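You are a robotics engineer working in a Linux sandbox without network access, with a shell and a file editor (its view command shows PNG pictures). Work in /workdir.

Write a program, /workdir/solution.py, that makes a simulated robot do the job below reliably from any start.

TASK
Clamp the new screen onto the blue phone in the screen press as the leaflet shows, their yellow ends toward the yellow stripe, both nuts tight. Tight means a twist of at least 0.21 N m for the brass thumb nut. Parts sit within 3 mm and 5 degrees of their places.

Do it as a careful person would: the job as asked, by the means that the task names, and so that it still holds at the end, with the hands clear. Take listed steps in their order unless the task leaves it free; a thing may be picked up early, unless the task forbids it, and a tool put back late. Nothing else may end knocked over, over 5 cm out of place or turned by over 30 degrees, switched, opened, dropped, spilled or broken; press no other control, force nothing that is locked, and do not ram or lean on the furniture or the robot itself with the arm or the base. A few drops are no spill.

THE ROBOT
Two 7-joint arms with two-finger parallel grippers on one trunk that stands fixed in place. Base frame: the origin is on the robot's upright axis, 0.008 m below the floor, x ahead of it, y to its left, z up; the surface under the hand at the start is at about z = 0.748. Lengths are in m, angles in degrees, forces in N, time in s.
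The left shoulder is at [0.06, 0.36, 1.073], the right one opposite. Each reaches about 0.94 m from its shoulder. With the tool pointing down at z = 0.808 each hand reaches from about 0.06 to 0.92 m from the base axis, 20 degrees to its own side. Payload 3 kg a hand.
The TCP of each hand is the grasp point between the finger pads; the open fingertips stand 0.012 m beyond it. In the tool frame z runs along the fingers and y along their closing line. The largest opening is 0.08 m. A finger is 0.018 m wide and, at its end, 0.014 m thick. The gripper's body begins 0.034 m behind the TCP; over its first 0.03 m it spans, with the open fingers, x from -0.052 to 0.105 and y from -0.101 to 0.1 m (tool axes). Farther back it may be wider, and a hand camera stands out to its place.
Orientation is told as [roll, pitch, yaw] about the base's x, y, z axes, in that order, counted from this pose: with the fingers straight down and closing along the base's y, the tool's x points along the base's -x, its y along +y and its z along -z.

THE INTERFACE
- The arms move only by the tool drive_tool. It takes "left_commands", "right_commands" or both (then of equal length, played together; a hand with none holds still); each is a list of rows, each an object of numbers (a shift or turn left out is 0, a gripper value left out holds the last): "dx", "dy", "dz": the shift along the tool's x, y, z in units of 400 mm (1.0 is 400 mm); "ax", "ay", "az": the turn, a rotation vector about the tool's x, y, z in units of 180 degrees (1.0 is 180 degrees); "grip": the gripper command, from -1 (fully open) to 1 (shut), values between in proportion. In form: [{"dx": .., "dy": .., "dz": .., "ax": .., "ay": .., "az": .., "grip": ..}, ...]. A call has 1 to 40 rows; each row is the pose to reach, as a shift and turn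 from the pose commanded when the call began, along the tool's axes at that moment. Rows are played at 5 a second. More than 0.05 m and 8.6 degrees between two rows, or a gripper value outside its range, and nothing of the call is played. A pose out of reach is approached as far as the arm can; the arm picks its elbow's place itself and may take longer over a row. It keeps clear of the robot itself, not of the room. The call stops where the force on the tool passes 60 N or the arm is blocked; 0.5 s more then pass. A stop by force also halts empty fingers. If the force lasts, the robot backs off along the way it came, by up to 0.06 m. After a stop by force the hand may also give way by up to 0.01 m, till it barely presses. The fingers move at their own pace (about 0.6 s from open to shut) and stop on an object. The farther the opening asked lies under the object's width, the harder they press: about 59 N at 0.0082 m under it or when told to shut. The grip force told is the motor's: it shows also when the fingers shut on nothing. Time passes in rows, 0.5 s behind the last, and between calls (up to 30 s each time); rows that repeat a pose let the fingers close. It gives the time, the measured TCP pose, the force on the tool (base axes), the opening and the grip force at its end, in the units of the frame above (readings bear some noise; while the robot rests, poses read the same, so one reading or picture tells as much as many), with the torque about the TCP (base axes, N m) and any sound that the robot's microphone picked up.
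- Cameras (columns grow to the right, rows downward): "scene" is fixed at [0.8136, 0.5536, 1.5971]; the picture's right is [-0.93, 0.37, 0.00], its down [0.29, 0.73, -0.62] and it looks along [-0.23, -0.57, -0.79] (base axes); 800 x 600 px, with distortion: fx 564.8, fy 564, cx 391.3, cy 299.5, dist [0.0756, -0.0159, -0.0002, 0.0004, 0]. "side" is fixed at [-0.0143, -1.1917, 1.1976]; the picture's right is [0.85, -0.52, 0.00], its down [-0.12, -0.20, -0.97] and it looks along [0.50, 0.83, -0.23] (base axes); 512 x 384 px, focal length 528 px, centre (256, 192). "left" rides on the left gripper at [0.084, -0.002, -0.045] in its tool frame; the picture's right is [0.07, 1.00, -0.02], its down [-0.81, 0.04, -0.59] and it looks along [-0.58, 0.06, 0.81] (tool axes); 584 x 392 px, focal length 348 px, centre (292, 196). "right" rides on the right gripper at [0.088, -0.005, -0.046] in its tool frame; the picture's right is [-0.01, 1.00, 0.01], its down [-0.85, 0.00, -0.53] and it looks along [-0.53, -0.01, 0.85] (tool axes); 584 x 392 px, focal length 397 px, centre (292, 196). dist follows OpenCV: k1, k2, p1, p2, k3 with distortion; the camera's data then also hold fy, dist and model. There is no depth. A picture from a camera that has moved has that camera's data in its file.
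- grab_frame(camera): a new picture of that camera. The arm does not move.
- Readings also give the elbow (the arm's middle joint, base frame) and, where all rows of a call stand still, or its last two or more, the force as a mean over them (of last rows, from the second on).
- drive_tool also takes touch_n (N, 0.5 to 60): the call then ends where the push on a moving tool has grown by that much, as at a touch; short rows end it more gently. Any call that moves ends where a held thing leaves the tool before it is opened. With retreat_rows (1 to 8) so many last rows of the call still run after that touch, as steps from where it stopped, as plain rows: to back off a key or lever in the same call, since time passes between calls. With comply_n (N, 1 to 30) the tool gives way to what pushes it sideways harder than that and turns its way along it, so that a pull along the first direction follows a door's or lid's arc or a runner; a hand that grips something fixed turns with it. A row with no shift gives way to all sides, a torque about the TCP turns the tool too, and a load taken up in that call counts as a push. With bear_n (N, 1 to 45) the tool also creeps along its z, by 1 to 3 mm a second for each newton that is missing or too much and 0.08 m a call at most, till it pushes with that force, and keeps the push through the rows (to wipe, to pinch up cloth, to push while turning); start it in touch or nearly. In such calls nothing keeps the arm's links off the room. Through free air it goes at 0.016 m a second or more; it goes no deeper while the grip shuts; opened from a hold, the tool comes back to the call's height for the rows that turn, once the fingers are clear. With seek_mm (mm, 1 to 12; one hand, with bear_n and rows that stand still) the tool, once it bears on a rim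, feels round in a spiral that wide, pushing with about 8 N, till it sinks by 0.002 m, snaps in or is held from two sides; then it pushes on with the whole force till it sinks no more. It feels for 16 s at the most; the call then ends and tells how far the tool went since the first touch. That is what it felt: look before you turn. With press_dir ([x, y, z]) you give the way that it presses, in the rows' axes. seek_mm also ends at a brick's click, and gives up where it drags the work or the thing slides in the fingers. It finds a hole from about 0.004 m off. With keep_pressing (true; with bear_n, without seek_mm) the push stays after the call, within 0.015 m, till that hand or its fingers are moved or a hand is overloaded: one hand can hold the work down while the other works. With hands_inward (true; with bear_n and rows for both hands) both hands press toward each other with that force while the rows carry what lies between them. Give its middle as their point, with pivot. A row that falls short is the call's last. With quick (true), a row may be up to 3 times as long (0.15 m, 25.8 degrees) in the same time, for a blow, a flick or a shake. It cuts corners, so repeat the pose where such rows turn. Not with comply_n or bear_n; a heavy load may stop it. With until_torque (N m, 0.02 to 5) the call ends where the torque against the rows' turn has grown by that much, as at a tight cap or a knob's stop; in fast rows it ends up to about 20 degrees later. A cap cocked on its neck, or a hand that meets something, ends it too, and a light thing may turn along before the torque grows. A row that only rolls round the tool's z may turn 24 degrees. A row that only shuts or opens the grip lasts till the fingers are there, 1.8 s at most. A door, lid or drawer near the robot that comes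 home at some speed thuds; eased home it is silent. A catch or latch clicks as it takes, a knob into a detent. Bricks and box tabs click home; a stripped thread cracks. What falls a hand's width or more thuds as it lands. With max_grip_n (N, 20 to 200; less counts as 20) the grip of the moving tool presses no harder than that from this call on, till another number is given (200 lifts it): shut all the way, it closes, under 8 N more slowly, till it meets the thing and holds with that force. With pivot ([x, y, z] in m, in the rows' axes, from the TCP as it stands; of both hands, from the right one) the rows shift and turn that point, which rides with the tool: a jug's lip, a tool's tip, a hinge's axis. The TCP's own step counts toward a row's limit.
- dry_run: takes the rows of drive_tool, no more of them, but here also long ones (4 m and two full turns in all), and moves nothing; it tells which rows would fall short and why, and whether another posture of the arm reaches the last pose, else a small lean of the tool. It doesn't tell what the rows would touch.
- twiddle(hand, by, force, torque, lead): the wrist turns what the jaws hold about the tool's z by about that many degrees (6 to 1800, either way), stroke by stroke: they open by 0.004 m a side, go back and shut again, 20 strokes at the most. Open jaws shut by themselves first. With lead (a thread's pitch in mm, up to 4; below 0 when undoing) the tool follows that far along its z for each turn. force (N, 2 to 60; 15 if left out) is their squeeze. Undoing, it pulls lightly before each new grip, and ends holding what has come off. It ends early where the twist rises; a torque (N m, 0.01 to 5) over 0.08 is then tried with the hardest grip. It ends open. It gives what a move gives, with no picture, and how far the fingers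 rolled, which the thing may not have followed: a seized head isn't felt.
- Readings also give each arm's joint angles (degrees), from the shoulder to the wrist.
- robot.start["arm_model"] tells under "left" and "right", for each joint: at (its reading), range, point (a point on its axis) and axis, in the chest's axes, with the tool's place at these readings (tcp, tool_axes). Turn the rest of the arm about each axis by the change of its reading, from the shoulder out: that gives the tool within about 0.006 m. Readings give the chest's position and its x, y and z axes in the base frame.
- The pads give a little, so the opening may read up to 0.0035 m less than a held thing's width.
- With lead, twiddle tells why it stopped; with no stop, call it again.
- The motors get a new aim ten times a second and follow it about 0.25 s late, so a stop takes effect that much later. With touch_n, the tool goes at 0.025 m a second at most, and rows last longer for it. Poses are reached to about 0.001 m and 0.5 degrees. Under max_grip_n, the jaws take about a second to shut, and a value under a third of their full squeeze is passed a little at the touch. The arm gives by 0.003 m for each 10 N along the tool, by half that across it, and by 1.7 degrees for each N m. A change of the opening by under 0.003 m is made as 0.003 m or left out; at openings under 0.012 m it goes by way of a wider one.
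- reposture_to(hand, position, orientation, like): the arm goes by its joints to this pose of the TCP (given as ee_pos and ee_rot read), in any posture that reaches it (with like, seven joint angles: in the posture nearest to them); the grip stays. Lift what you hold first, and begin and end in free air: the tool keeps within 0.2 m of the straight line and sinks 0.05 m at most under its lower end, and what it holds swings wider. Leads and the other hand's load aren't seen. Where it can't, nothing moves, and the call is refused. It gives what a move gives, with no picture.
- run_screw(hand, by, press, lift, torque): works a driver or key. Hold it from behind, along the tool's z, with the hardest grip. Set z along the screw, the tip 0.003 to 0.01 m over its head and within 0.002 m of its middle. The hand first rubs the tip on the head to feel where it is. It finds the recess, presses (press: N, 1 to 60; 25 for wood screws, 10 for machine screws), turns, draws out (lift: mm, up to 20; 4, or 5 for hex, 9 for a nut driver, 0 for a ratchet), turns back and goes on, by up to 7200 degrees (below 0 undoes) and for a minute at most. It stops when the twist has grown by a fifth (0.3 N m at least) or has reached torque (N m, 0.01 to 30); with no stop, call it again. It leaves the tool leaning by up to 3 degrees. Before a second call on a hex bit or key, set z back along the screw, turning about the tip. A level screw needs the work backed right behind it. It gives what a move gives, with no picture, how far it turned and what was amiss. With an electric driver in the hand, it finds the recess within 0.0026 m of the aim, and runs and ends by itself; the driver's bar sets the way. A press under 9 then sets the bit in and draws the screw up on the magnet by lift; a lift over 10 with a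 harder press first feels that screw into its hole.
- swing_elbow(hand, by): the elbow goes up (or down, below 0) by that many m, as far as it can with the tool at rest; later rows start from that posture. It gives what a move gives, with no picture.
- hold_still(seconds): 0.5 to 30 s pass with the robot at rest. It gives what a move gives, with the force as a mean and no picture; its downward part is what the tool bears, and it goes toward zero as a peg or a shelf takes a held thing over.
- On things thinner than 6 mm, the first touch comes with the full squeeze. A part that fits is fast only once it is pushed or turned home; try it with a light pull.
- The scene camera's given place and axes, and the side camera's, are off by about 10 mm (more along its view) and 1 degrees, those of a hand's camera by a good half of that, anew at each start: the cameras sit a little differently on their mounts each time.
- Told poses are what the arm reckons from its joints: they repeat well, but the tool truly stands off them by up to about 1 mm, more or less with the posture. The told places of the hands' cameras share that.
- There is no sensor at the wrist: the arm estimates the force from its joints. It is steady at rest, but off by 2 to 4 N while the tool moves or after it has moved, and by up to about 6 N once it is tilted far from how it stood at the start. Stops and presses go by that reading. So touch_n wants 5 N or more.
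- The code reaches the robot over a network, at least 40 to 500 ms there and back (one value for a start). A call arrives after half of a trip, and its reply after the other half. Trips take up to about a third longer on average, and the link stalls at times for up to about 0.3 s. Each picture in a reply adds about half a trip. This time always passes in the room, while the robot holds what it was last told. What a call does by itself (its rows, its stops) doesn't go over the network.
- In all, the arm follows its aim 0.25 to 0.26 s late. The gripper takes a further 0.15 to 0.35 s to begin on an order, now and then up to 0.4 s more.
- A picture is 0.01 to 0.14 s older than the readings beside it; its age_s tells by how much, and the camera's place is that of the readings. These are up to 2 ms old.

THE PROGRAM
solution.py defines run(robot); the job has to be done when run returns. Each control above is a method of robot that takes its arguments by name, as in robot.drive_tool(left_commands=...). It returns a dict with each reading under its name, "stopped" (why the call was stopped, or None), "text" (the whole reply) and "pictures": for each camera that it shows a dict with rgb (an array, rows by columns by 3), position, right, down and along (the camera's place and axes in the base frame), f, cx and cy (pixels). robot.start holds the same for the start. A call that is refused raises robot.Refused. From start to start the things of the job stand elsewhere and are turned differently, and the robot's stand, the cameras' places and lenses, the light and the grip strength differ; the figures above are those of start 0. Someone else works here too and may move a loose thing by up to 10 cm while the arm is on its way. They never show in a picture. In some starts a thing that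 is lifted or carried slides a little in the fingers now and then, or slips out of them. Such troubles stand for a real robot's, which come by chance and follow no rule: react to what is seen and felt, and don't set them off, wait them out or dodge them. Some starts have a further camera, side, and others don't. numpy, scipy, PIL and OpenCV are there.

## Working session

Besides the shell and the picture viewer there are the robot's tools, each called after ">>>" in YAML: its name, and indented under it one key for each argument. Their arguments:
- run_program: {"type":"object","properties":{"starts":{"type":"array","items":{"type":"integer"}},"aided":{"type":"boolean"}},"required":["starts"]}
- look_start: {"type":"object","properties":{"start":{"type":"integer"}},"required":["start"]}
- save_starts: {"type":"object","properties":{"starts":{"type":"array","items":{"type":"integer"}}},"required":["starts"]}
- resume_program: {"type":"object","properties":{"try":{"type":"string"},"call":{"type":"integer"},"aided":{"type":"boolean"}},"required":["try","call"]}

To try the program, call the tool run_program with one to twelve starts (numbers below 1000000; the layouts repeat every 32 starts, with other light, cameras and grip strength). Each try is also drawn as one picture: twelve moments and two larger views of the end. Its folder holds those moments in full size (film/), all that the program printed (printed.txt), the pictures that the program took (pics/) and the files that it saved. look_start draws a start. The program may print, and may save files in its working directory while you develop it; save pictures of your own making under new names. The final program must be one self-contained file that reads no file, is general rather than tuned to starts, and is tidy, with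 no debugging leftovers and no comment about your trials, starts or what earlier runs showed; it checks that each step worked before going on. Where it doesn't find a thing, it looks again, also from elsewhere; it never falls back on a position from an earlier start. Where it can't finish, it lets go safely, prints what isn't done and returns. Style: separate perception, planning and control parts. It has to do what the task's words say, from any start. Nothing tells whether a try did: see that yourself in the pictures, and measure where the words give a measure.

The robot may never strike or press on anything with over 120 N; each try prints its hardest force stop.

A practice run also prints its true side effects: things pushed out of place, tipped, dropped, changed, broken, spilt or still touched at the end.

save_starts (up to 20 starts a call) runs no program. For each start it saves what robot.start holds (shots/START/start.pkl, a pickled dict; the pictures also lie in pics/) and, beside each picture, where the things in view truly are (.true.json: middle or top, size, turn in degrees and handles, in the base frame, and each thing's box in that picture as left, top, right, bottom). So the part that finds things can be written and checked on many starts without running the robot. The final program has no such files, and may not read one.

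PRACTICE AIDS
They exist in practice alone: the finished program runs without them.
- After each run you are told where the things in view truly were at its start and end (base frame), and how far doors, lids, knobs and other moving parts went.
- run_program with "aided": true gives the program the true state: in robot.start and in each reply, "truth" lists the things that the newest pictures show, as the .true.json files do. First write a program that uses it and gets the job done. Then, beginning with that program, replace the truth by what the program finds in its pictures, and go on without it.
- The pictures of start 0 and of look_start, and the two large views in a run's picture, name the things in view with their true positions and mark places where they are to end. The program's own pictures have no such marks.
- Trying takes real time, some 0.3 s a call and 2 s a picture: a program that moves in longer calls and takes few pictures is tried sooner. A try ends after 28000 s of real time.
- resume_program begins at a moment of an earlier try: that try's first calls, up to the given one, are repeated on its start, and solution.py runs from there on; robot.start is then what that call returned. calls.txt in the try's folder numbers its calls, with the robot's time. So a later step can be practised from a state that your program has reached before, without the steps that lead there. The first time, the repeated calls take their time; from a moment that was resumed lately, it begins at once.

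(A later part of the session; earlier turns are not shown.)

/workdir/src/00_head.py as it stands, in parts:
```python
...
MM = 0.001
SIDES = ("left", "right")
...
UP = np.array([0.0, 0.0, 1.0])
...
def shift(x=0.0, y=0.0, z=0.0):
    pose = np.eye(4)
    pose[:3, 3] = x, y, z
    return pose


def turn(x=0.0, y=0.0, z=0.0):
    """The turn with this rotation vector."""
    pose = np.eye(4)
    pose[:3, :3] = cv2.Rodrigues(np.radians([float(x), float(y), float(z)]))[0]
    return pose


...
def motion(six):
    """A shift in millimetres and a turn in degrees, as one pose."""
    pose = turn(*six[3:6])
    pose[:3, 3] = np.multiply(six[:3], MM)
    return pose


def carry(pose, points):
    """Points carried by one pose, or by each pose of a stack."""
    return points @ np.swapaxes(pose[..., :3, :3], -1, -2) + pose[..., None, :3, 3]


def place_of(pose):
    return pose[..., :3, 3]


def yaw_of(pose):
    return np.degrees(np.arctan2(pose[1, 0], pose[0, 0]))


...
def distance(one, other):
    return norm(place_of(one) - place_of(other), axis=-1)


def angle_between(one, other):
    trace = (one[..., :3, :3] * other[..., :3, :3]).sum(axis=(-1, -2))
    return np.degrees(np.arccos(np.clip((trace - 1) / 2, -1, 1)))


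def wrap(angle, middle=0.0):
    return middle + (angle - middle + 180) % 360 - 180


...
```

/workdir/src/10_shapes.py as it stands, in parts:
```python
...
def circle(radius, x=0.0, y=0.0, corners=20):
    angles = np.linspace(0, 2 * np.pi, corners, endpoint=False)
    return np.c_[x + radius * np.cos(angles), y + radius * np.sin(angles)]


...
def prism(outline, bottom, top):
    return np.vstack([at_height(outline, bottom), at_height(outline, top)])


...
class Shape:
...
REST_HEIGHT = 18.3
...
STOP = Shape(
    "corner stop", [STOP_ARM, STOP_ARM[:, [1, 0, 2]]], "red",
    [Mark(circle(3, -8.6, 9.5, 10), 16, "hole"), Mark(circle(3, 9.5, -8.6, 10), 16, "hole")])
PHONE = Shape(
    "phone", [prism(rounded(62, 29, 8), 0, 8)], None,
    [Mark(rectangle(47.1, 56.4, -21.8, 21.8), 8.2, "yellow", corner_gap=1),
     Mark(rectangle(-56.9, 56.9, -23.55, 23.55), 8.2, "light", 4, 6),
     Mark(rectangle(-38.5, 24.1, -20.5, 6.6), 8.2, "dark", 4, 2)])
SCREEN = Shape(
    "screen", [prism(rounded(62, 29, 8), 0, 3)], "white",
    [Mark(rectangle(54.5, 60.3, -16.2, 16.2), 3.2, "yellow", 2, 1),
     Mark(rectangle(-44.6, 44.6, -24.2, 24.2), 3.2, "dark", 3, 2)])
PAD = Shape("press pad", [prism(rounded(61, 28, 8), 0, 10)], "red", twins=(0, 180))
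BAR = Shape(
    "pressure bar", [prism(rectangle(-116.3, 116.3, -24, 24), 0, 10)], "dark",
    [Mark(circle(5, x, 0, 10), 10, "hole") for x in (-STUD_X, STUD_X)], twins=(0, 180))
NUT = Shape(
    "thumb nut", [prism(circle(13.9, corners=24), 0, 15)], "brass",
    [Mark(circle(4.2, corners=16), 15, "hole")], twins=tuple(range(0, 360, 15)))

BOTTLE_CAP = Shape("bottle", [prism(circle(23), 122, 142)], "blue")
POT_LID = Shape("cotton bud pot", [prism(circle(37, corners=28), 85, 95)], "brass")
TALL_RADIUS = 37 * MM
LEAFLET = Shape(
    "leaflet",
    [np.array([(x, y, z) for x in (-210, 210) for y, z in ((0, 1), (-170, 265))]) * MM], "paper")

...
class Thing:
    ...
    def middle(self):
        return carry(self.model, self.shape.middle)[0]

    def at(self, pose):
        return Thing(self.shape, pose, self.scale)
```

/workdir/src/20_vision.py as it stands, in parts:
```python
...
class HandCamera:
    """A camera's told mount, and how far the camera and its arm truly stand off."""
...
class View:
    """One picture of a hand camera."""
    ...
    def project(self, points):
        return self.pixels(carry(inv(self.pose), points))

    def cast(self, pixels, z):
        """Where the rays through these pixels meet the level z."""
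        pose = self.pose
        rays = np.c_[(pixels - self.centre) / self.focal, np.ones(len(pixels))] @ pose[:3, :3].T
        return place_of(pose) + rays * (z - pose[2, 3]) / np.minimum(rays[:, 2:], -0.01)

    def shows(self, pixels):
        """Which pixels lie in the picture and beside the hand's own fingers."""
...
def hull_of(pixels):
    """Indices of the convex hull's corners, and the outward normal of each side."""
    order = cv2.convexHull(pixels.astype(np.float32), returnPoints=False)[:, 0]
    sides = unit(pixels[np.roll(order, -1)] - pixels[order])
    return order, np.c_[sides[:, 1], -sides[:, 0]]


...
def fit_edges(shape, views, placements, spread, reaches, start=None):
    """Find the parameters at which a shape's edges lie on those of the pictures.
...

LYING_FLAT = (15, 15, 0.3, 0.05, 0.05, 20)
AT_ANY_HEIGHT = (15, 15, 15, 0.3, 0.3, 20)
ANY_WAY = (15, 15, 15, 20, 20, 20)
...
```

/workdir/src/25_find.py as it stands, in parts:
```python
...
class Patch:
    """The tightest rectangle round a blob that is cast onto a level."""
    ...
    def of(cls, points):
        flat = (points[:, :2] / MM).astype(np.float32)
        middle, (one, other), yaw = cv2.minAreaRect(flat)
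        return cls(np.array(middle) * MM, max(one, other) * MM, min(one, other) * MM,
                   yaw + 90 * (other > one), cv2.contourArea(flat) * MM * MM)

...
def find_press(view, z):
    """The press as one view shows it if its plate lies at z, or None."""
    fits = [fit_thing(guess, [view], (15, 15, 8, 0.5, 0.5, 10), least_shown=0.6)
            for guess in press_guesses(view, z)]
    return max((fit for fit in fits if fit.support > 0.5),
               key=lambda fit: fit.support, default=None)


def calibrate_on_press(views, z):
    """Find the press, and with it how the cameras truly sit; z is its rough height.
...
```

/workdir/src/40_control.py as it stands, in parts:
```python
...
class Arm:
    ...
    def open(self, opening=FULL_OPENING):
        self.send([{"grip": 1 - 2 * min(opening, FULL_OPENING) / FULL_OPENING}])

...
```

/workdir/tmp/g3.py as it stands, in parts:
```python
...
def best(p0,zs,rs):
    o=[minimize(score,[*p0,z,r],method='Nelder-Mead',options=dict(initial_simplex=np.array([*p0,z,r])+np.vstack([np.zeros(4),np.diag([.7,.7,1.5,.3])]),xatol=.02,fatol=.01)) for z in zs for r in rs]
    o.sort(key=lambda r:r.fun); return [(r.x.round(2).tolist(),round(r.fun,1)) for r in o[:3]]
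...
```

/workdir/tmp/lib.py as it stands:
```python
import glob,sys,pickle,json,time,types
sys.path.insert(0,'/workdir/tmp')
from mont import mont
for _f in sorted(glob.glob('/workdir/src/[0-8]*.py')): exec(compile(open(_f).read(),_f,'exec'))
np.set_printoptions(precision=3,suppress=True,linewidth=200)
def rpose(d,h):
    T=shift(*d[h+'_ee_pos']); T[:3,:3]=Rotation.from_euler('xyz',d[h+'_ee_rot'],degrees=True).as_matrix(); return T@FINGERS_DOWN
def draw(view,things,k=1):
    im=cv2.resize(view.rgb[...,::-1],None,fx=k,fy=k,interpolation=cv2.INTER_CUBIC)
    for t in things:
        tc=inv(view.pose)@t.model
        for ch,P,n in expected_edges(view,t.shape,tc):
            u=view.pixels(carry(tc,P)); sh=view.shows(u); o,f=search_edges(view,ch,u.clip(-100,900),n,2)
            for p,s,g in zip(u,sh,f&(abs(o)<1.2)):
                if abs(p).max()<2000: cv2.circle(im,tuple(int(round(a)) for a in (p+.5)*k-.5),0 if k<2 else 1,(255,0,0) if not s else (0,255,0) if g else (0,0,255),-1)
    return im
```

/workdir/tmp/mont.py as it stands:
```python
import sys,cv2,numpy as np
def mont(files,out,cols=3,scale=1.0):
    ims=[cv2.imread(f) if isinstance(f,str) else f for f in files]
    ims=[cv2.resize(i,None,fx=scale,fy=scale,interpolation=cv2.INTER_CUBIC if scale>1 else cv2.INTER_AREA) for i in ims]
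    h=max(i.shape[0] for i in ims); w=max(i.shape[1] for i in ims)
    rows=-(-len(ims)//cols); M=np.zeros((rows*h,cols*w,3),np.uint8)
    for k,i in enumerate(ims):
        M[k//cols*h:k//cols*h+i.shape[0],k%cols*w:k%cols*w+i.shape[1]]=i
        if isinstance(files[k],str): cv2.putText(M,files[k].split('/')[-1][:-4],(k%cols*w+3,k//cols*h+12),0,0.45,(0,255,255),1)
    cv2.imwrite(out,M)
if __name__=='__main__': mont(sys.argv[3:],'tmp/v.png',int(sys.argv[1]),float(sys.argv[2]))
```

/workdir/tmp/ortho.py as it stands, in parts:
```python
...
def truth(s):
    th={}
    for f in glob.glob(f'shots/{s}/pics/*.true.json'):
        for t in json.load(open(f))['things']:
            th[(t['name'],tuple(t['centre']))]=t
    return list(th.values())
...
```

```bash
cd /workdir && cat > tmp/t.py <<'E'
from lib import *
from ortho import truth
for s in (0,1,4,7):
    for k in (s,s+32):
        print(k,sorted((t['name'][-6:],*t['centre'],t['size'][0]) for t in truth(k) if any(w in t['name'] for w in ('bottle','pot','phone','bar','leafl'))))
for s in range(32):
    T=truth(s); g=lambda n:[t for t in T if n in t['name']]
    st=pickle.load(open(f'shots/{s}/start.pkl','rb'))
    if g('leaflet'):
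        views=[View(st['pictures'][h],HandCamera(st['pictures'][h],rpose(st,h)),.08) for h in SIDES]
        z=g('pad')[0]['foot_top_z'][0]; sc=g('bar')[0]['size'][0]/.2326
        P=max([p for p in (find_press(v,z+.016*sc) for v in views) if p],key=lambda p:p.support)
        for L in g('leaflet'): print(s,round(sc,3),carry(inv(P.pose),np.array(L['centre']))[0],L['size'],round(wrap(L['yaw']-yaw_of(P.pose)-180),1))
    if g('rest'):
        R=g('rest')[0]; Rp=shift(*R['centre'])@turn(z=R['yaw'])
        if s<8: print('   rest',R['size'],[(carry(inv(Rp),np.array(g(n)[0]['centre']))[0,:2],wrap(g(n)[0]['yaw']-R['yaw'])) for n in ('phone','white')])
E
python3 tmp/t.py
```

```text
0 [(' phone', 0.731, -0.312, 0.769, 0.115), ('bottle', 0.748, 0.478, 0.819, 0.07), ('re bar', 0.546, -0.056, 0.753, 0.215)]
32 [(' phone', 0.731, -0.312, 0.769, 0.115), ('bottle', 0.747, 0.478, 0.819, 0.07), ('re bar', 0.546, -0.056, 0.753, 0.215)]
1 [(' phone', 0.672, -0.279, 0.758, 0.119), ('re bar', 0.617, 0.032, 0.742, 0.223), ('ud pot', 0.549, -0.23, 0.784, 0.074)]
33 [(' phone', 0.672, -0.279, 0.758, 0.119), ('re bar', 0.617, 0.032, 0.742, 0.223), ('ud pot', 0.549, -0.23, 0.784, 0.074)]
4 [(' phone', 0.567, -0.26, 0.761, 0.131), ('bottle', 0.58, -0.067, 0.81, 0.07), ('re bar', 0.557, 0.277, 0.744, 0.244)]
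36 [(' phone', 0.567, -0.26, 0.761, 0.131), ('bottle', 0.58, -0.067, 0.81, 0.07), ('re bar', 0.557, 0.277, 0.744, 0.244)]
7 [(' phone', 0.707, -0.397, 0.77, 0.125), ('bottle', 0.586, -0.297, 0.818, 0.07), ('re bar', 0.581, 0.16, 0.752, 0.233), ('ud pot', 0.614, -0.155, 0.795, 0.074)]
39 [(' phone', 0.708, -0.397, 0.77, 0.125), ('bottle', 0.587, -0.297, 0.818, 0.07), ('re bar', 0.581, 0.16, 0.752, 0.233), ('ud pot', 0.614, -0.155, 0.795, 0.074)]
   rest [0.113, 0.179, 0.017] [(array([-0.01 , -0.055]), -179.0), (array([0.002, 0.047]), -176.0)]
   rest [0.116, 0.188, 0.017] [(array([ 0.001, -0.039]), 166.0), (array([0.003, 0.041]), -179.0)]
   rest [0.116, 0.184, 0.017] [(array([-0.   , -0.049]), -180.0), (array([-0.002,  0.044]), 170.0)]
   rest [0.107, 0.178, 0.018] [(array([ 0.003, -0.067]), 171.0), (array([-0.002,  0.043]), 3.0)]
   rest [0.11, 0.198, 0.018] [(array([-0.002, -0.045]), -175.0), (array([-0.   ,  0.045]), -6.0)]
   rest [0.112, 0.18, 0.017] [(array([ 0.   , -0.047]), -180.0), (array([0.004, 0.043]), -1.0)]
   rest [0.104, 0.177, 0.018] [(array([ 0.009, -0.053]), 178.0), (array([-0.003,  0.041]), 1.0)]
   rest [0.109, 0.201, 0.019] [(array([-0.025, -0.059]), -43.0), (array([-0.001,  0.05 ]), -3.0)]
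11 0.937 [ 0.02  -0.189  0.117] [0.423, 0.194, 0.267] -4.1
18 0.98 [-0.014 -0.192  0.128] [0.45, 0.207, 0.284] 0.8
26 0.997 [-0.04  -0.193  0.113] [0.41, 0.188, 0.259] -0.6
28 1.002 [ 0.055 -0.147  0.107] [0.393, 0.18, 0.248] -0.5
30 1.071 [ 0.011 -0.206  0.106] [0.41, 0.188, 0.259] -4.5
```

```bash
cd /workdir && python3 - <<'E'
import re
p='src/20_vision.py'; s=open(p).read()
a=s.index('LYING_FLAT =')
s=s[:a]+'''# How far a fit may move a thing: x, y, z (mm), turns about x, y, z, and relative size.
LYING_FLAT = (15, 15, 0.5, 0, 0, 20, 0)
AT_ANY_HEIGHT = (15, 15, 10, 0.4, 0.4, 20, 0)
ANY_WAY = (15, 15, 15, 20, 20, 20, 0)
OF_ANY_SIZE = (60, 60, 0, 0, 0, 6, 0.05)


def fit_thing(thing, views, spread=LYING_FLAT, reaches=(7, 4, 2, 2), least_shown=0.4, frame=None):
    """The thing, moved in the given frame to where the pictures show it best."""
    to_cameras = np.array([inv(view.pose) for view in views])
    frame = shift(*place_of(thing.pose)) if frame is None else frame
    free = np.flatnonzero(spread)

    def moved(values):
        change = np.bincount(free, values, 7)
        return Thing(thing.shape, frame @ motion(change) @ inv(frame) @ thing.pose,
                     thing.scale * (1 + change[6]))

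    values, counts = fit_edges(thing.shape, views, lambda values: to_cameras @ moved(values).model,
                               np.take(spread, free), reaches)
    hits, shown, expected = counts.T
    fit = moved(values)
    fit.support = hits.sum() / max(shown.sum(), least_shown * expected.max(), 1)
    return fit


'''
open(p,'w').write(s)
p='src/25_find.py'; s=open(p).read()
s=s.replace("(15, 15, 8, 0.5, 0.5, 10)","AT_ANY_HEIGHT")
open(p,'w').write(s)
p='src/10_shapes.py'; s=open(p).read()
s=s.replace("(-170, 265)","(-188, 265)")
open(p,'w').write(s)
E
cat >> tmp/lib.py <<'E'

from ortho import truth
NAMES={'corner stop':STOP,'brass thumb nut':NUT,'red press pad':PAD,'new white screen':SCREEN,'screenless blue phone':PHONE,'black pressure bar':BAR,'cleaning alcohol bottle':BOTTLE_CAP,'cotton bud pot':POT_LID}
def true_things(T):
    sc=[t for t in T if 'bar' in t['name']][0]['size'][0]/.2326
    out=[]
    for t in T:
        sh=NAMES.get(t['name'])
        if sh: out.append(Thing(sh,shift(*t['centre'][:2],t['foot_top_z'][0])@turn(z=t['yaw']+180*(sh in (PHONE,SCREEN))),1 if sh in (BOTTLE_CAP,POT_LID) else sc))
    return out,sc,[t for t in T if 'bar' in t['name']][0]['foot_top_z'][0]
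def shot(s):
    st=pickle.load(open(f'/workdir/shots/{s}/start.pkl','rb'))
    return st,[View(st['pictures'][h],HandCamera(st['pictures'][h],rpose(st,h)),.08) for h in SIDES],*true_things(truth(s))
def crop(view,things,r=60,k=2):
    c=view.project(things[0].middle[None])[0]; im=cv2.copyMakeBorder(draw(view,things,k),*[400*k]*4,0); c=((c.clip(-200,700)+400)*k).astype(int)
    return im[c[1]-r*k:c[1]+r*k,c[0]-r*k:c[0]+r*k]
E
cat > tmp/t.py <<'E'
from lib import *
ims={BOTTLE_CAP:[],POT_LID:[]}; cases={BOTTLE_CAP:[],POT_LID:[]}
for s in range(32):
    st,views,T,sc,z=shot(s)
    for t in T:
        if t.shape in ims:
            for v in views:
                if v.shows(v.project(carry(t.model,t.shape.corners))).mean()>.9: ims[t.shape].append(crop(v,[t],90,1)); cases[t.shape].append((v,t))
print([len(v) for v in ims.values()])
mont(ims[BOTTLE_CAP][:9]+ims[POT_LID][:9],'tmp/v.png',9)
for sh,top,R,H in ((BOTTLE_CAP,142,(18,19,20,21,22,23),(10,14,17,20,23)),(POT_LID,95,(33,34,35,36,37),(4,7,10,13))):
  for r in R:
    print(sh.name,r,[round(np.mean([fit_thing(Thing(Shape('',[prism(circle(r,corners=28),top-h,top)],sh.channel),t.pose),[v],reaches=(14,7,4,2)).support for v,t in cases[sh]]),2) for h in H])
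E
python3 tmp/t.py
```

```text
[7, 11]
bottle 18 [np.float64(0.34), np.float64(0.33), np.float64(0.27), np.float64(0.28), np.float64(0.27)]
bottle 19 [np.float64(0.36), np.float64(0.33), np.float64(0.33), np.float64(0.21), np.float64(0.23)]
bottle 20 [np.float64(0.42), np.float64(0.31), np.float64(0.37), np.float64(0.3), np.float64(0.34)]
bottle 21 [np.float64(0.44), np.float64(0.34), np.float64(0.38), np.float64(0.34), np.float64(0.34)]
bottle 22 [np.float64(0.53), np.float64(0.41), np.float64(0.49), np.float64(0.37), np.float64(0.3)]
bottle 23 [np.float64(0.54), np.float64(0.57), np.float64(0.55), np.float64(0.54), np.float64(0.71)]
cotton bud pot 33 [np.float64(0.29), np.float64(0.32), np.float64(0.31), np.float64(0.28)]
cotton bud pot 34 [np.float64(0.37), np.float64(0.38), np.float64(0.32), np.float64(0.36)]
cotton bud pot 35 [np.float64(0.5), np.float64(0.5), np.float64(0.45), np.float64(0.6)]
cotton bud pot 36 [np.float64(0.59), np.float64(0.58), np.float64(0.7), np.float64(0.76)]
cotton bud pot 37 [np.float64(0.55), np.float64(0.68), np.float64(0.73), np.float64(0.71)]
```

View /workdir/tmp/v.png

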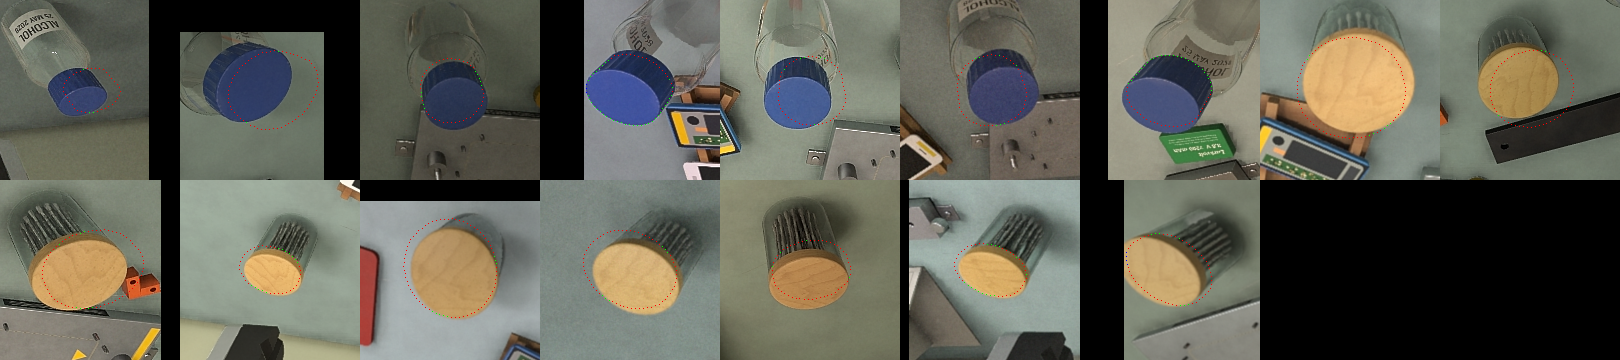

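```bash
cd /workdir && python3 - <<'E'
p='src/10_shapes.py'; s=open(p).read()
s=s.replace("prism(circle(23), 122, 142)","prism(circle(23.5, corners=28), 118, 142)").replace("prism(circle(37, corners=28), 85, 95)","prism(circle(36.7, corners=28), 84, 95)")
open(p,'w').write(s)
E
cat > src/27_parts.py <<'E'
def find_leaflet(views, press, bench_z):
    """The leaflet that leans back behind the press; a cautious stand-in if it isn't made out."""
    def behind_press(x, y, scale):
        foot = press.pose @ shift(x, y, bench_z - press.pose[2, 3])
        return Thing(LEAFLET, foot, scale)

    views = [view for view in views
             if view.shows(view.project(behind_press(0, 0, 1).middle[None] * (1, 1, 0)
                                        + bench_z * UP)).any()]
    fits = [fit_thing(behind_press(x, -0.09, 1), views, OF_ANY_SIZE, (50, 30, 14, 6, 3), 0)
            for x in (-0.03, 0.02, 0.07)]
    return max(fits, key=lambda fit: fit.support)


def outline_guesses(view, blob, sample):
    """Poses, at the sample's height, whose silhouettes cover the blob best."""
    moments = cv2.moments(blob.astype(np.float32))
    centre = np.array([moments["m10"], moments["m01"]]) / moments["m00"]
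    spot = view.cast(centre[None], sample.middle[2])[0]
    zoom = 40 / np.ptp(blob, axis=0).max()

    def painted(outlines):
        canvas = np.zeros((80, 80), np.uint8)
        for outline in outlines:
            cv2.fillPoly(canvas, [np.round((outline - centre) * zoom + 40).astype(np.int32)], 1)
        return canvas

    def painted_at(pose):
        images = [view.project(carry(sample.at(pose).model, s)) for s in sample.shape.solids]
        return painted([image[hull_of(image)[0]] for image in images])

    wanted, ranked = painted([blob]), []
    for yaw in range(0, 360, 15) if sample.shape is STOP else (0,):
        pose = shift(*spot) @ turn(z=yaw) @ shift(*-sample.middle) @ sample.pose
        rows, columns = np.nonzero(painted_at(pose))
        if not 0.5 < len(rows) / wanted.sum() < 2.4:
            break
        drift = (np.array([columns.mean(), rows.mean()]) - 40) / zoom
        pose = shift(*view.cast((centre - drift)[None], spot[2])[0] - spot) @ pose
        drawn = painted_at(pose)
        ranked.append(((drawn & wanted).sum() / (drawn | wanted).sum(), pose))
    return [pose for overlap, pose in sorted(ranked, key=lambda r: -r[0])[:3] if overlap > 0.45]


def slab_guesses(view, blob, sample):
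    """Poses of a long slab that has the blob in its middle or at one of its ends."""
    length, width, height = sample.shape.size * sample.scale
    z = sample.pose[2, 3]
    patch = Patch.of(view.cast(blob, z + height / 2))
    if not (0.8 < patch.width / width < 1.5 and 0.5 < patch.length / length < 1.25):
        return []
    lacking = (length - patch.length) / 2
    ends = (-lacking, lacking) if lacking > 4 * MM else (0,)
    return [patch.pose(z) @ shift(x=end) for end in ends]


def yellow_end_guesses(view, blob, sample):
    """Poses of a phone or screen that has the blob as its yellow end."""
    mark = sample.shape.marks[0].points * sample.scale
    z = sample.pose[2, 3]
    patch = Patch.of(view.cast(blob, z + mark[0, 2]))
    if not (0.72 < patch.length / np.ptp(mark[:, 1]) < 1.25 and patch.width < 0.4 * patch.length):
        return []
    return [patch.pose(z, yaw) @ shift(x=-mark[:, 0].mean()) for yaw in (-90, 90)]


CLUES = {STOP: ("red", outline_guesses), NUT: ("yellow", outline_guesses),
         BOTTLE_CAP: ("blue", outline_guesses), POT_LID: ("wood", outline_guesses),
         PAD: ("red", slab_guesses), BAR: ("black", slab_guesses),
         PHONE: ("yellow", yellow_end_guesses), SCREEN: ("yellow", yellow_end_guesses)}


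def distinct(things):
    """The best-confirmed of each group of things that lie in one place."""
    kept = []
    for thing in sorted(things, key=lambda thing: -thing.support):
        if all(distance(thing.pose, other.pose) > 0.65 * thing.shape.size[1] for other in kept):
            kept.append(thing)
    return kept


def find_like(view, sample, spread=LYING_FLAT, least_support=0.6):
    """All things in a view that have the sample's shape, size and height."""
    colour, guesses = CLUES[sample.shape]
    fits = [fit_thing(sample.at(pose), [view], spread, least_shown=0.75)
            for blob in blobs(view, colour) for pose in guesses(view, blob, sample)]
    return distinct(fit for fit in fits if fit.support > least_support)


E
cat > tmp/t.py <<'E'
from lib import *
import collections
tp=collections.defaultdict(list); fp=collections.defaultdict(list); ims=[]; ims2=[];t0=time.time()
for s in range(32):
    st,views,T,sc,z=shot(s)
    for v in views:
        for sh in CLUES:
            tall=sh in (BOTTLE_CAP,POT_LID)
            F=find_like(v,Thing(sh,shift(z=z+REST_HEIGHT*MM*sc*(sh in(PHONE,SCREEN))),1 if tall else sc),(15,15,4,0,0,20,0),.3)
            for t in T:
                if t.shape is sh:
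                    m=[f for f in F if distance(f.pose,t.pose)<.024]; F=[f for f in F if f not in m]
                    if v.shows(v.project(carry(t.model,sh.corners))).mean()>.95:
                        sup=m[0].support if m else 0
                        if m and sh in (STOP,PHONE,SCREEN) and angle_between(m[0].pose,t.pose)>12: sup=-sup
                        tp[sh.name].append(round(sup,2))
                        if sup<.62: ims.append(crop(v,m[:1] or [t],45,2))
            for f in F:
                fp[sh.name].append(round(f.support,2))
                if f.support>.6: ims2.append(crop(v,[f],45,2))
print(time.time()-t0)
for n in tp: print(n,len(tp[n]),np.sort(tp[n])[:14],np.median(tp[n]),'FP',np.sort(fp[n])[::-1][:10])
print(len(ims),len(ims2)); mont(ims[:30]+ims2[:30],'tmp/v.png',10)
E
python3 tmp/t.py
```

```text
20.70200824737549
corner stop 129 [0.71 0.88 0.88 0.89 0.89 0.9  0.9  0.91 0.91 0.94 0.94 0.94 0.94 0.95] 0.99 FP [0.64 0.62 0.61 0.61 0.54 0.53 0.47 0.46 0.46 0.46]
thumb nut 71 [0.65 0.67 0.67 0.69 0.69 0.69 0.69 0.69 0.71 0.71 0.71 0.71 0.71 0.71] 0.73 FP [0.46 0.42 0.4  0.31]
bottle 6 [0.97 0.98 0.98 0.98 1.   1.  ] 0.98 FP [0.81]
phone 26 [1. 1. 1. 1. 1. 1. 1. 1. 1. 1. 1. 1. 1. 1.] 1.0 FP [0.49 0.47 0.47 0.47 0.46 0.44 0.44 0.42 0.42 0.42]
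screen 31 [0.86 0.92 0.93 0.95 0.95 0.96 0.96 0.96 0.97 0.99 1.   1.   1.   1.  ] 1.0 FP [0.7  0.64 0.56 0.55 0.52 0.52 0.51 0.5  0.48 0.48]
pressure bar 13 [0.96 0.96 0.96 0.96 0.97 0.98 0.98 0.98 0.99 0.99 0.99 0.99 0.99] 0.98 FP [0.69 0.66 0.65 0.62 0.62 0.61 0.59 0.58 0.55 0.55]
cotton bud pot 11 [0.76 0.87 0.89 0.92 0.98 0.98 0.98 1.   1.   1.   1.  ] 0.98 FP [0.5  0.47 0.31]
press pad 7 [0.99 1.   1.   1.   1.   1.   1.  ] 1.0 FP [0.53 0.5  0.44 0.33 0.33]
0 13
```

View /workdir/tmp/v.png

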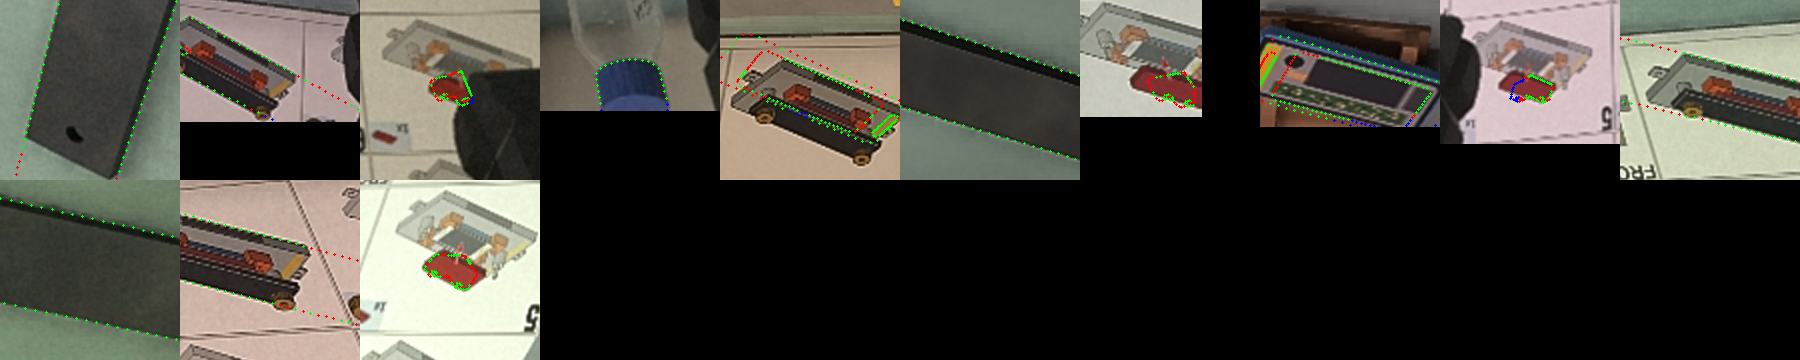

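```bash
cd /workdir && cat > tmp/t.py <<'E'
from lib import *
D=pickle.load(open('data/v21.pkl','rb'))
print(type(D),D[0].keys() if isinstance(D[0],dict) else [type(x) for x in D[0]])
E
python3 tmp/t.py
```

```text
<class 'list'> dict_keys(['position', 'right', 'down', 'along', 'f', 'cx', 'cy', 'age_s', 'rgb', 'tag', 'hand', 'reading'])
```

```bash
cd /workdir && cat > tmp/t.py <<'E'
from lib import *
D=pickle.load(open('data/v21.pkl','rb'))
st,_,T,sc,z=shot(21)
cams={h:HandCamera(st['pictures'][h],rpose(st,h)) for h in SIDES}
V=[View(d,cams[d['hand']],.08) for d in D]
P=calibrate_on_press(V,.75); print(P.pose[:3,3],P.scale,P.support)
ims=[]
for sh,idx in ((NUT,range(47,52)),(STOP,range(37,42))):
    vs=[V[i] for i in idx]
    F=[f for f in find_like(vs[0],Thing(sh,shift(z=P.pose[2,3]-.016*P.scale),P.scale),least_support=.4)]
    f=min(F,key=lambda f:norm(vs[0].project(f.middle[None])[0]-vs[0].centre))
    f=fit_thing(f,vs,(15,15,5,0,0,20,.05)); print(sh.name,f.pose[:3,3],f.scale,f.support)
    ims+=[crop(v,[f],60,3) for v in vs]
mont(ims,'tmp/v.png',5)
E
python3 tmp/t.py
```

```text
[ 0.705 -0.115  0.75 ] 1.0700522359468205 0.8849625999484138
thumb nut [ 0.529 -0.096  0.732] 1.0669380728445255 0.5514285714285714
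corner stop [0.718 0.178 0.732] 1.061828593256272 0.5376532399299475
```

View /workdir/tmp/v.png

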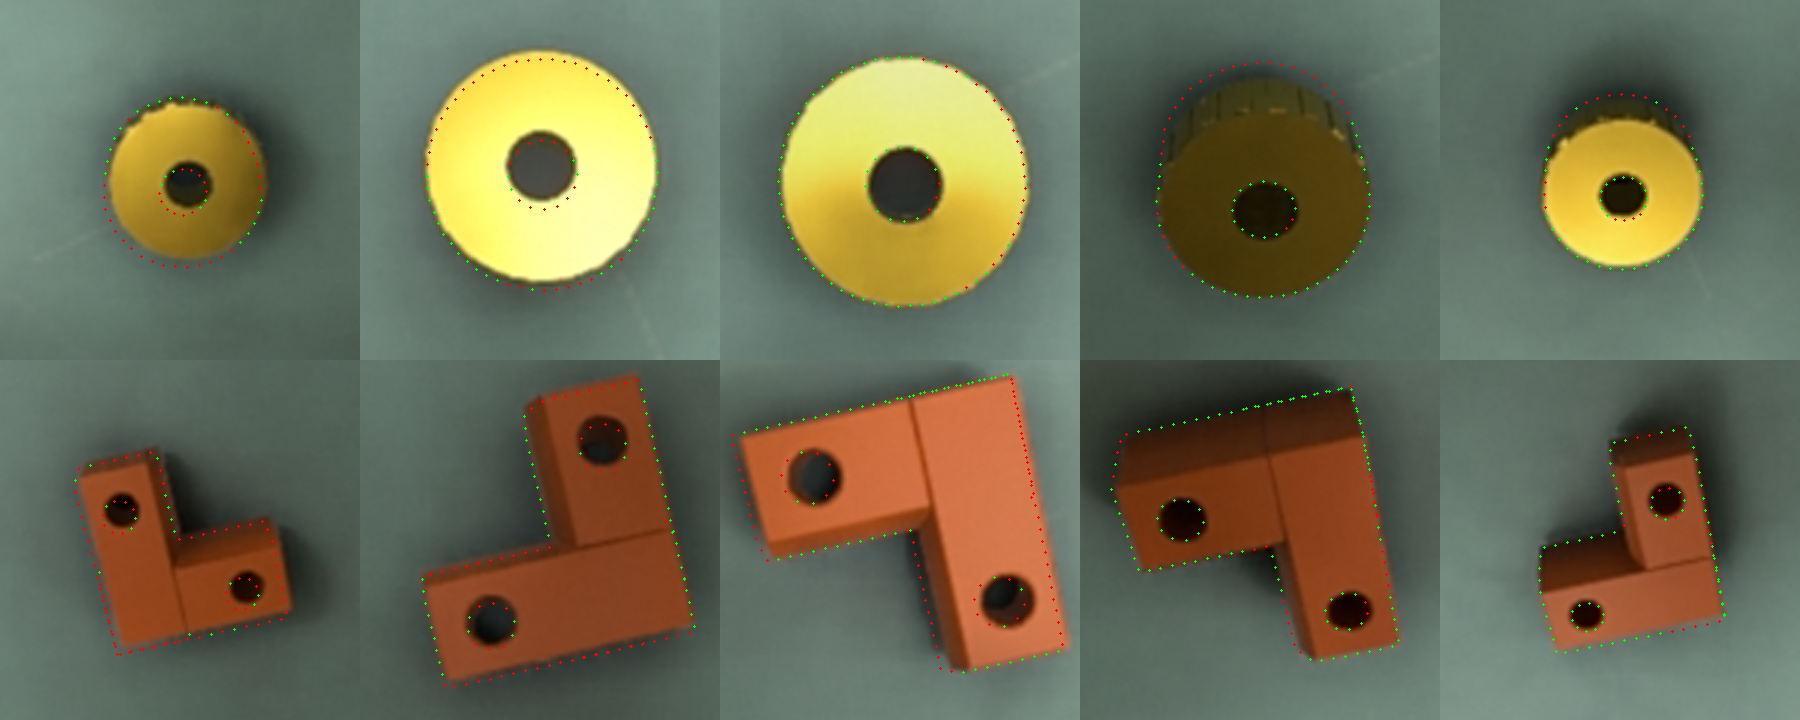

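```bash
cd /workdir && cat > tmp/t.py <<'E'
from lib import *
cases=[]; ims=[]; out=[]
for s in range(32):
    st,views,T,sc,z=shot(s)
    for v in views:
        cases+=[(v,f) for f in find_like(v,Thing(NUT,shift(z=z),sc),(15,15,4,0,0,20,0))]
    P,v=max([(p,v) for p,v in ((find_press(v,z+.016*sc),v) for v in views) if p],key=lambda p:p[0].support)
    L=find_leaflet([v],P,z); r=inv(P.pose)@L.pose
    out.append((s,r[0,3],r[1,3],yaw_of(r),L.scale,L.support))
    if s in (0,3,11,18,26,28,30,22): ims.append(draw(v,[L]))
print(np.array(out))
for b in (0,2,3,4,5,6): print(b,[round(np.mean([fit_thing(Thing(Shape('',[prism(circle(r,corners=24),b,15)],'brass',NUT.marks),t.pose,t.scale),[v],(15,15,4,0,0,0,0)).support for v,t in cases]),2) for r in (13.6,13.9,14.2)])
mont(ims,'tmp/v.png',4,.8)
E
python3 tmp/t.py
```

```text
Traceback (most recent call last):
  File "/workdir/tmp/t.py", line 8, in <module>
    L=find_leaflet([v],P,z); r=inv(P.pose)@L.pose
  File "/workdir/src/27_parts.py", line 10, in find_leaflet
    fits = [fit_thing(behind_press(x, -0.09, 1), views, OF_ANY_SIZE, (50, 30, 14, 6, 3), 0)
            ~~~~~~~~~^^^^^^^^^^^^^^^^^^^^^^^^^^^^^^^^^^^^^^^^^^^^^^^^^^^^^^^^^^^^^^^^^^^^^^
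  File "/workdir/src/20_vision.py", line 240, in fit_thing
    values, counts = fit_edges(thing.shape, views, lambda values: to_cameras @ moved(values).model,
                     ~~~~~~~~~^^^^^^^^^^^^^^^^^^^^^^^^^^^^^^^^^^^^^^^^^^^^^^^^^^^^^^^^^^^^^^^^^^^^^
  File "/workdir/src/20_vision.py", line 208, in fit_edges
    matches = [EdgeMatch(v, shape, p, reach) for v, p in zip(views, placements(values))]
                                                                    ~~~~~~~~~~^^^^^^^^
  File "/workdir/src/20_vision.py", line 240, in <lambda>
    values, counts = fit_edges(thing.shape, views, lambda values: to_cameras @ moved(values).model,
                                                                  ~~~~~~~~~~~^~~~~~~~~~~~~~~~~~~~~
ValueError: matmul: Input operand 1 has a mismatch in its core dimension 0, with gufunc signature (n?,k),(k,m?)->(n?,m?) (size 4 is different from 0)
```

View /workdir/tmp/v.png

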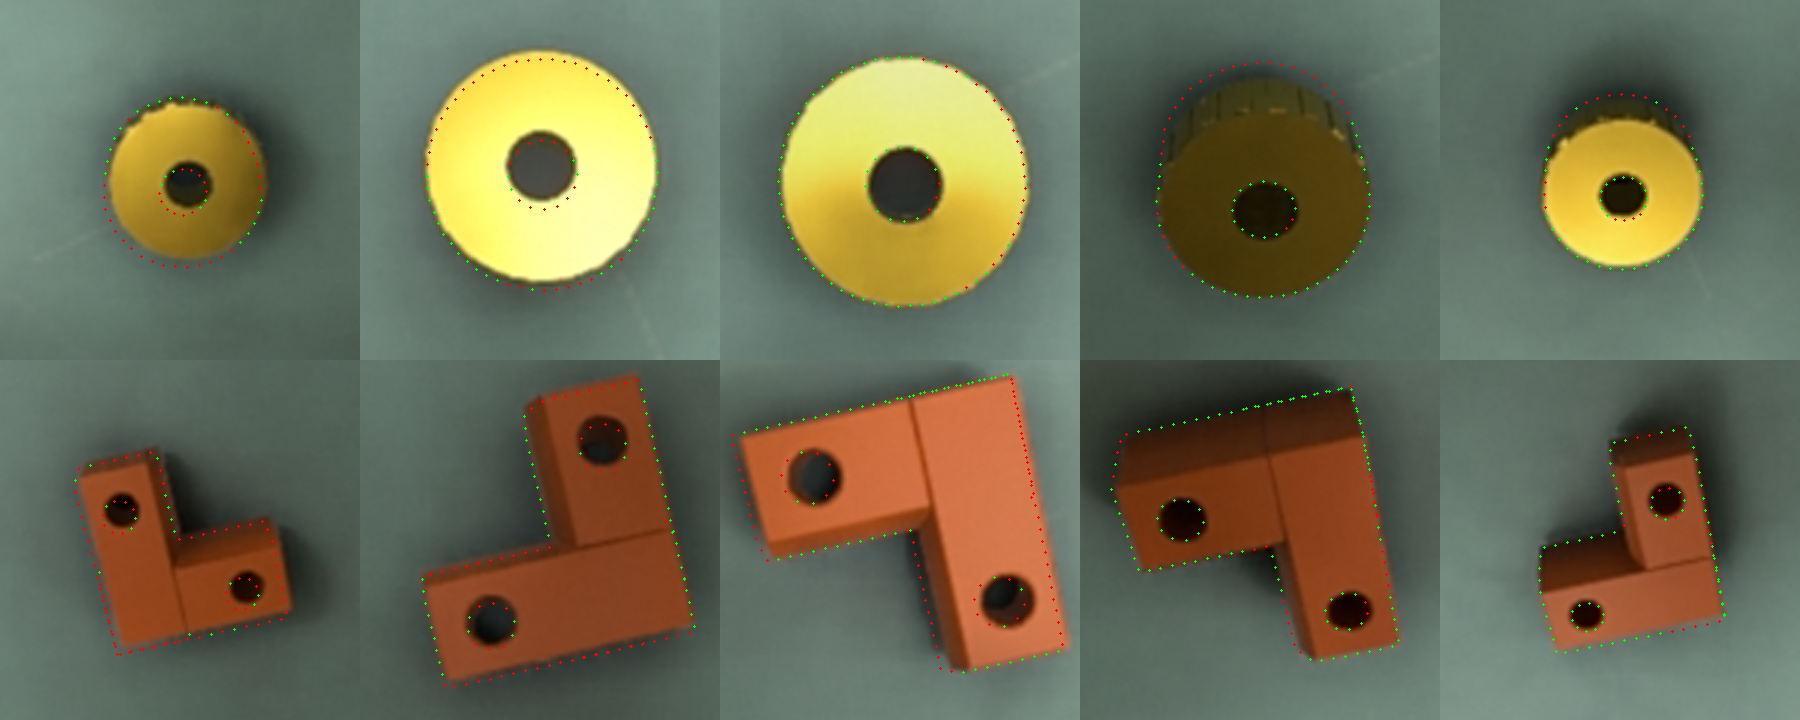

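```bash
cd /workdir && rm -f tmp/v.png && python3 - <<'E'
p='src/27_parts.py'; s=open(p).read()
a=s.index("    views = [view for view in views\n"); b=s.index("    fits = [fit_thing(behind")
s=s[:a]+"    views = [view for view in views if view.shows(view.project(press.middle[None])).all()]\n"+s[b:]
open(p,'w').write(s)
E
sed -i 's/^    L=find_leaflet/    if not v.shows(v.project(P.middle[None])).all(): continue\n    L=find_leaflet/' tmp/t.py; python3 tmp/t.py
```

```text
[[ 0.    -0.073 -0.102  3.736  0.994  0.902]
 [ 1.    -0.005 -0.109  1.     1.077  0.903]
 [ 2.     0.02  -0.107 -3.281  0.836  0.974]
 [ 3.     0.059 -0.111  0.999  0.971  0.863]
 [ 5.    -0.034 -0.113 -1.399  0.965  1.   ]
 [ 6.     0.033 -0.113 -2.135  1.086  0.953]
 [ 7.     0.02  -0.103  3.39   0.993  1.   ]
 [ 8.     0.044 -0.101  2.52   1.043  0.869]
 [ 9.     0.014 -0.098  1.49   1.006  1.   ]
 [10.    -0.071 -0.101  4.952  0.994  0.947]
 [11.     0.03  -0.094 -4.179  1.009  1.   ]
 [13.     0.051 -0.117 -0.763  1.031  1.   ]
 [14.     0.045 -0.143 15.831  1.015  0.256]
 [15.     0.01  -0.098 -4.296  0.999  1.   ]
 [17.     0.073 -0.101  2.83   1.045  0.962]
 [18.     0.002 -0.097  0.941  1.005  1.   ]
 [19.     0.01  -0.111 -2.211  1.068  0.885]
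 [20.    -0.011 -0.113 -1.97   1.091  0.938]
 [21.     0.055 -0.092  1.146  1.005  1.   ]
 [22.    -0.014 -0.115 -1.018  1.002  1.   ]
 [23.    -0.043 -0.115 -0.771  0.983  0.847]
 [24.    -0.006 -0.118  0.201  0.943  1.   ]
 [25.     0.02  -0.109  0.891  1.     1.   ]
 [26.    -0.044 -0.109 -0.15   0.998  0.971]
 [27.     0.036 -0.111  0.87   1.002  1.   ]
 [28.     0.039 -0.136 16.819  1.001  0.35 ]
 [29.     0.004 -0.16  -2.659  0.996  0.522]
 [30.     0.013 -0.116 -4.374  0.977  0.962]
 [31.    -0.001 -0.103 -0.857  1.004  0.75 ]]
0 [np.float64(0.76), np.float64(0.74), np.float64(0.72)]
2 [np.float64(0.88), np.float64(0.83), np.float64(0.77)]
3 [np.float64(0.95), np.float64(0.91), np.float64(0.86)]
4 [np.float64(0.97), np.float64(0.96), np.float64(0.92)]
5 [np.float64(0.98), np.float64(0.97), np.float64(0.95)]
6 [np.float64(0.97), np.float64(0.97), np.float64(0.97)]
```

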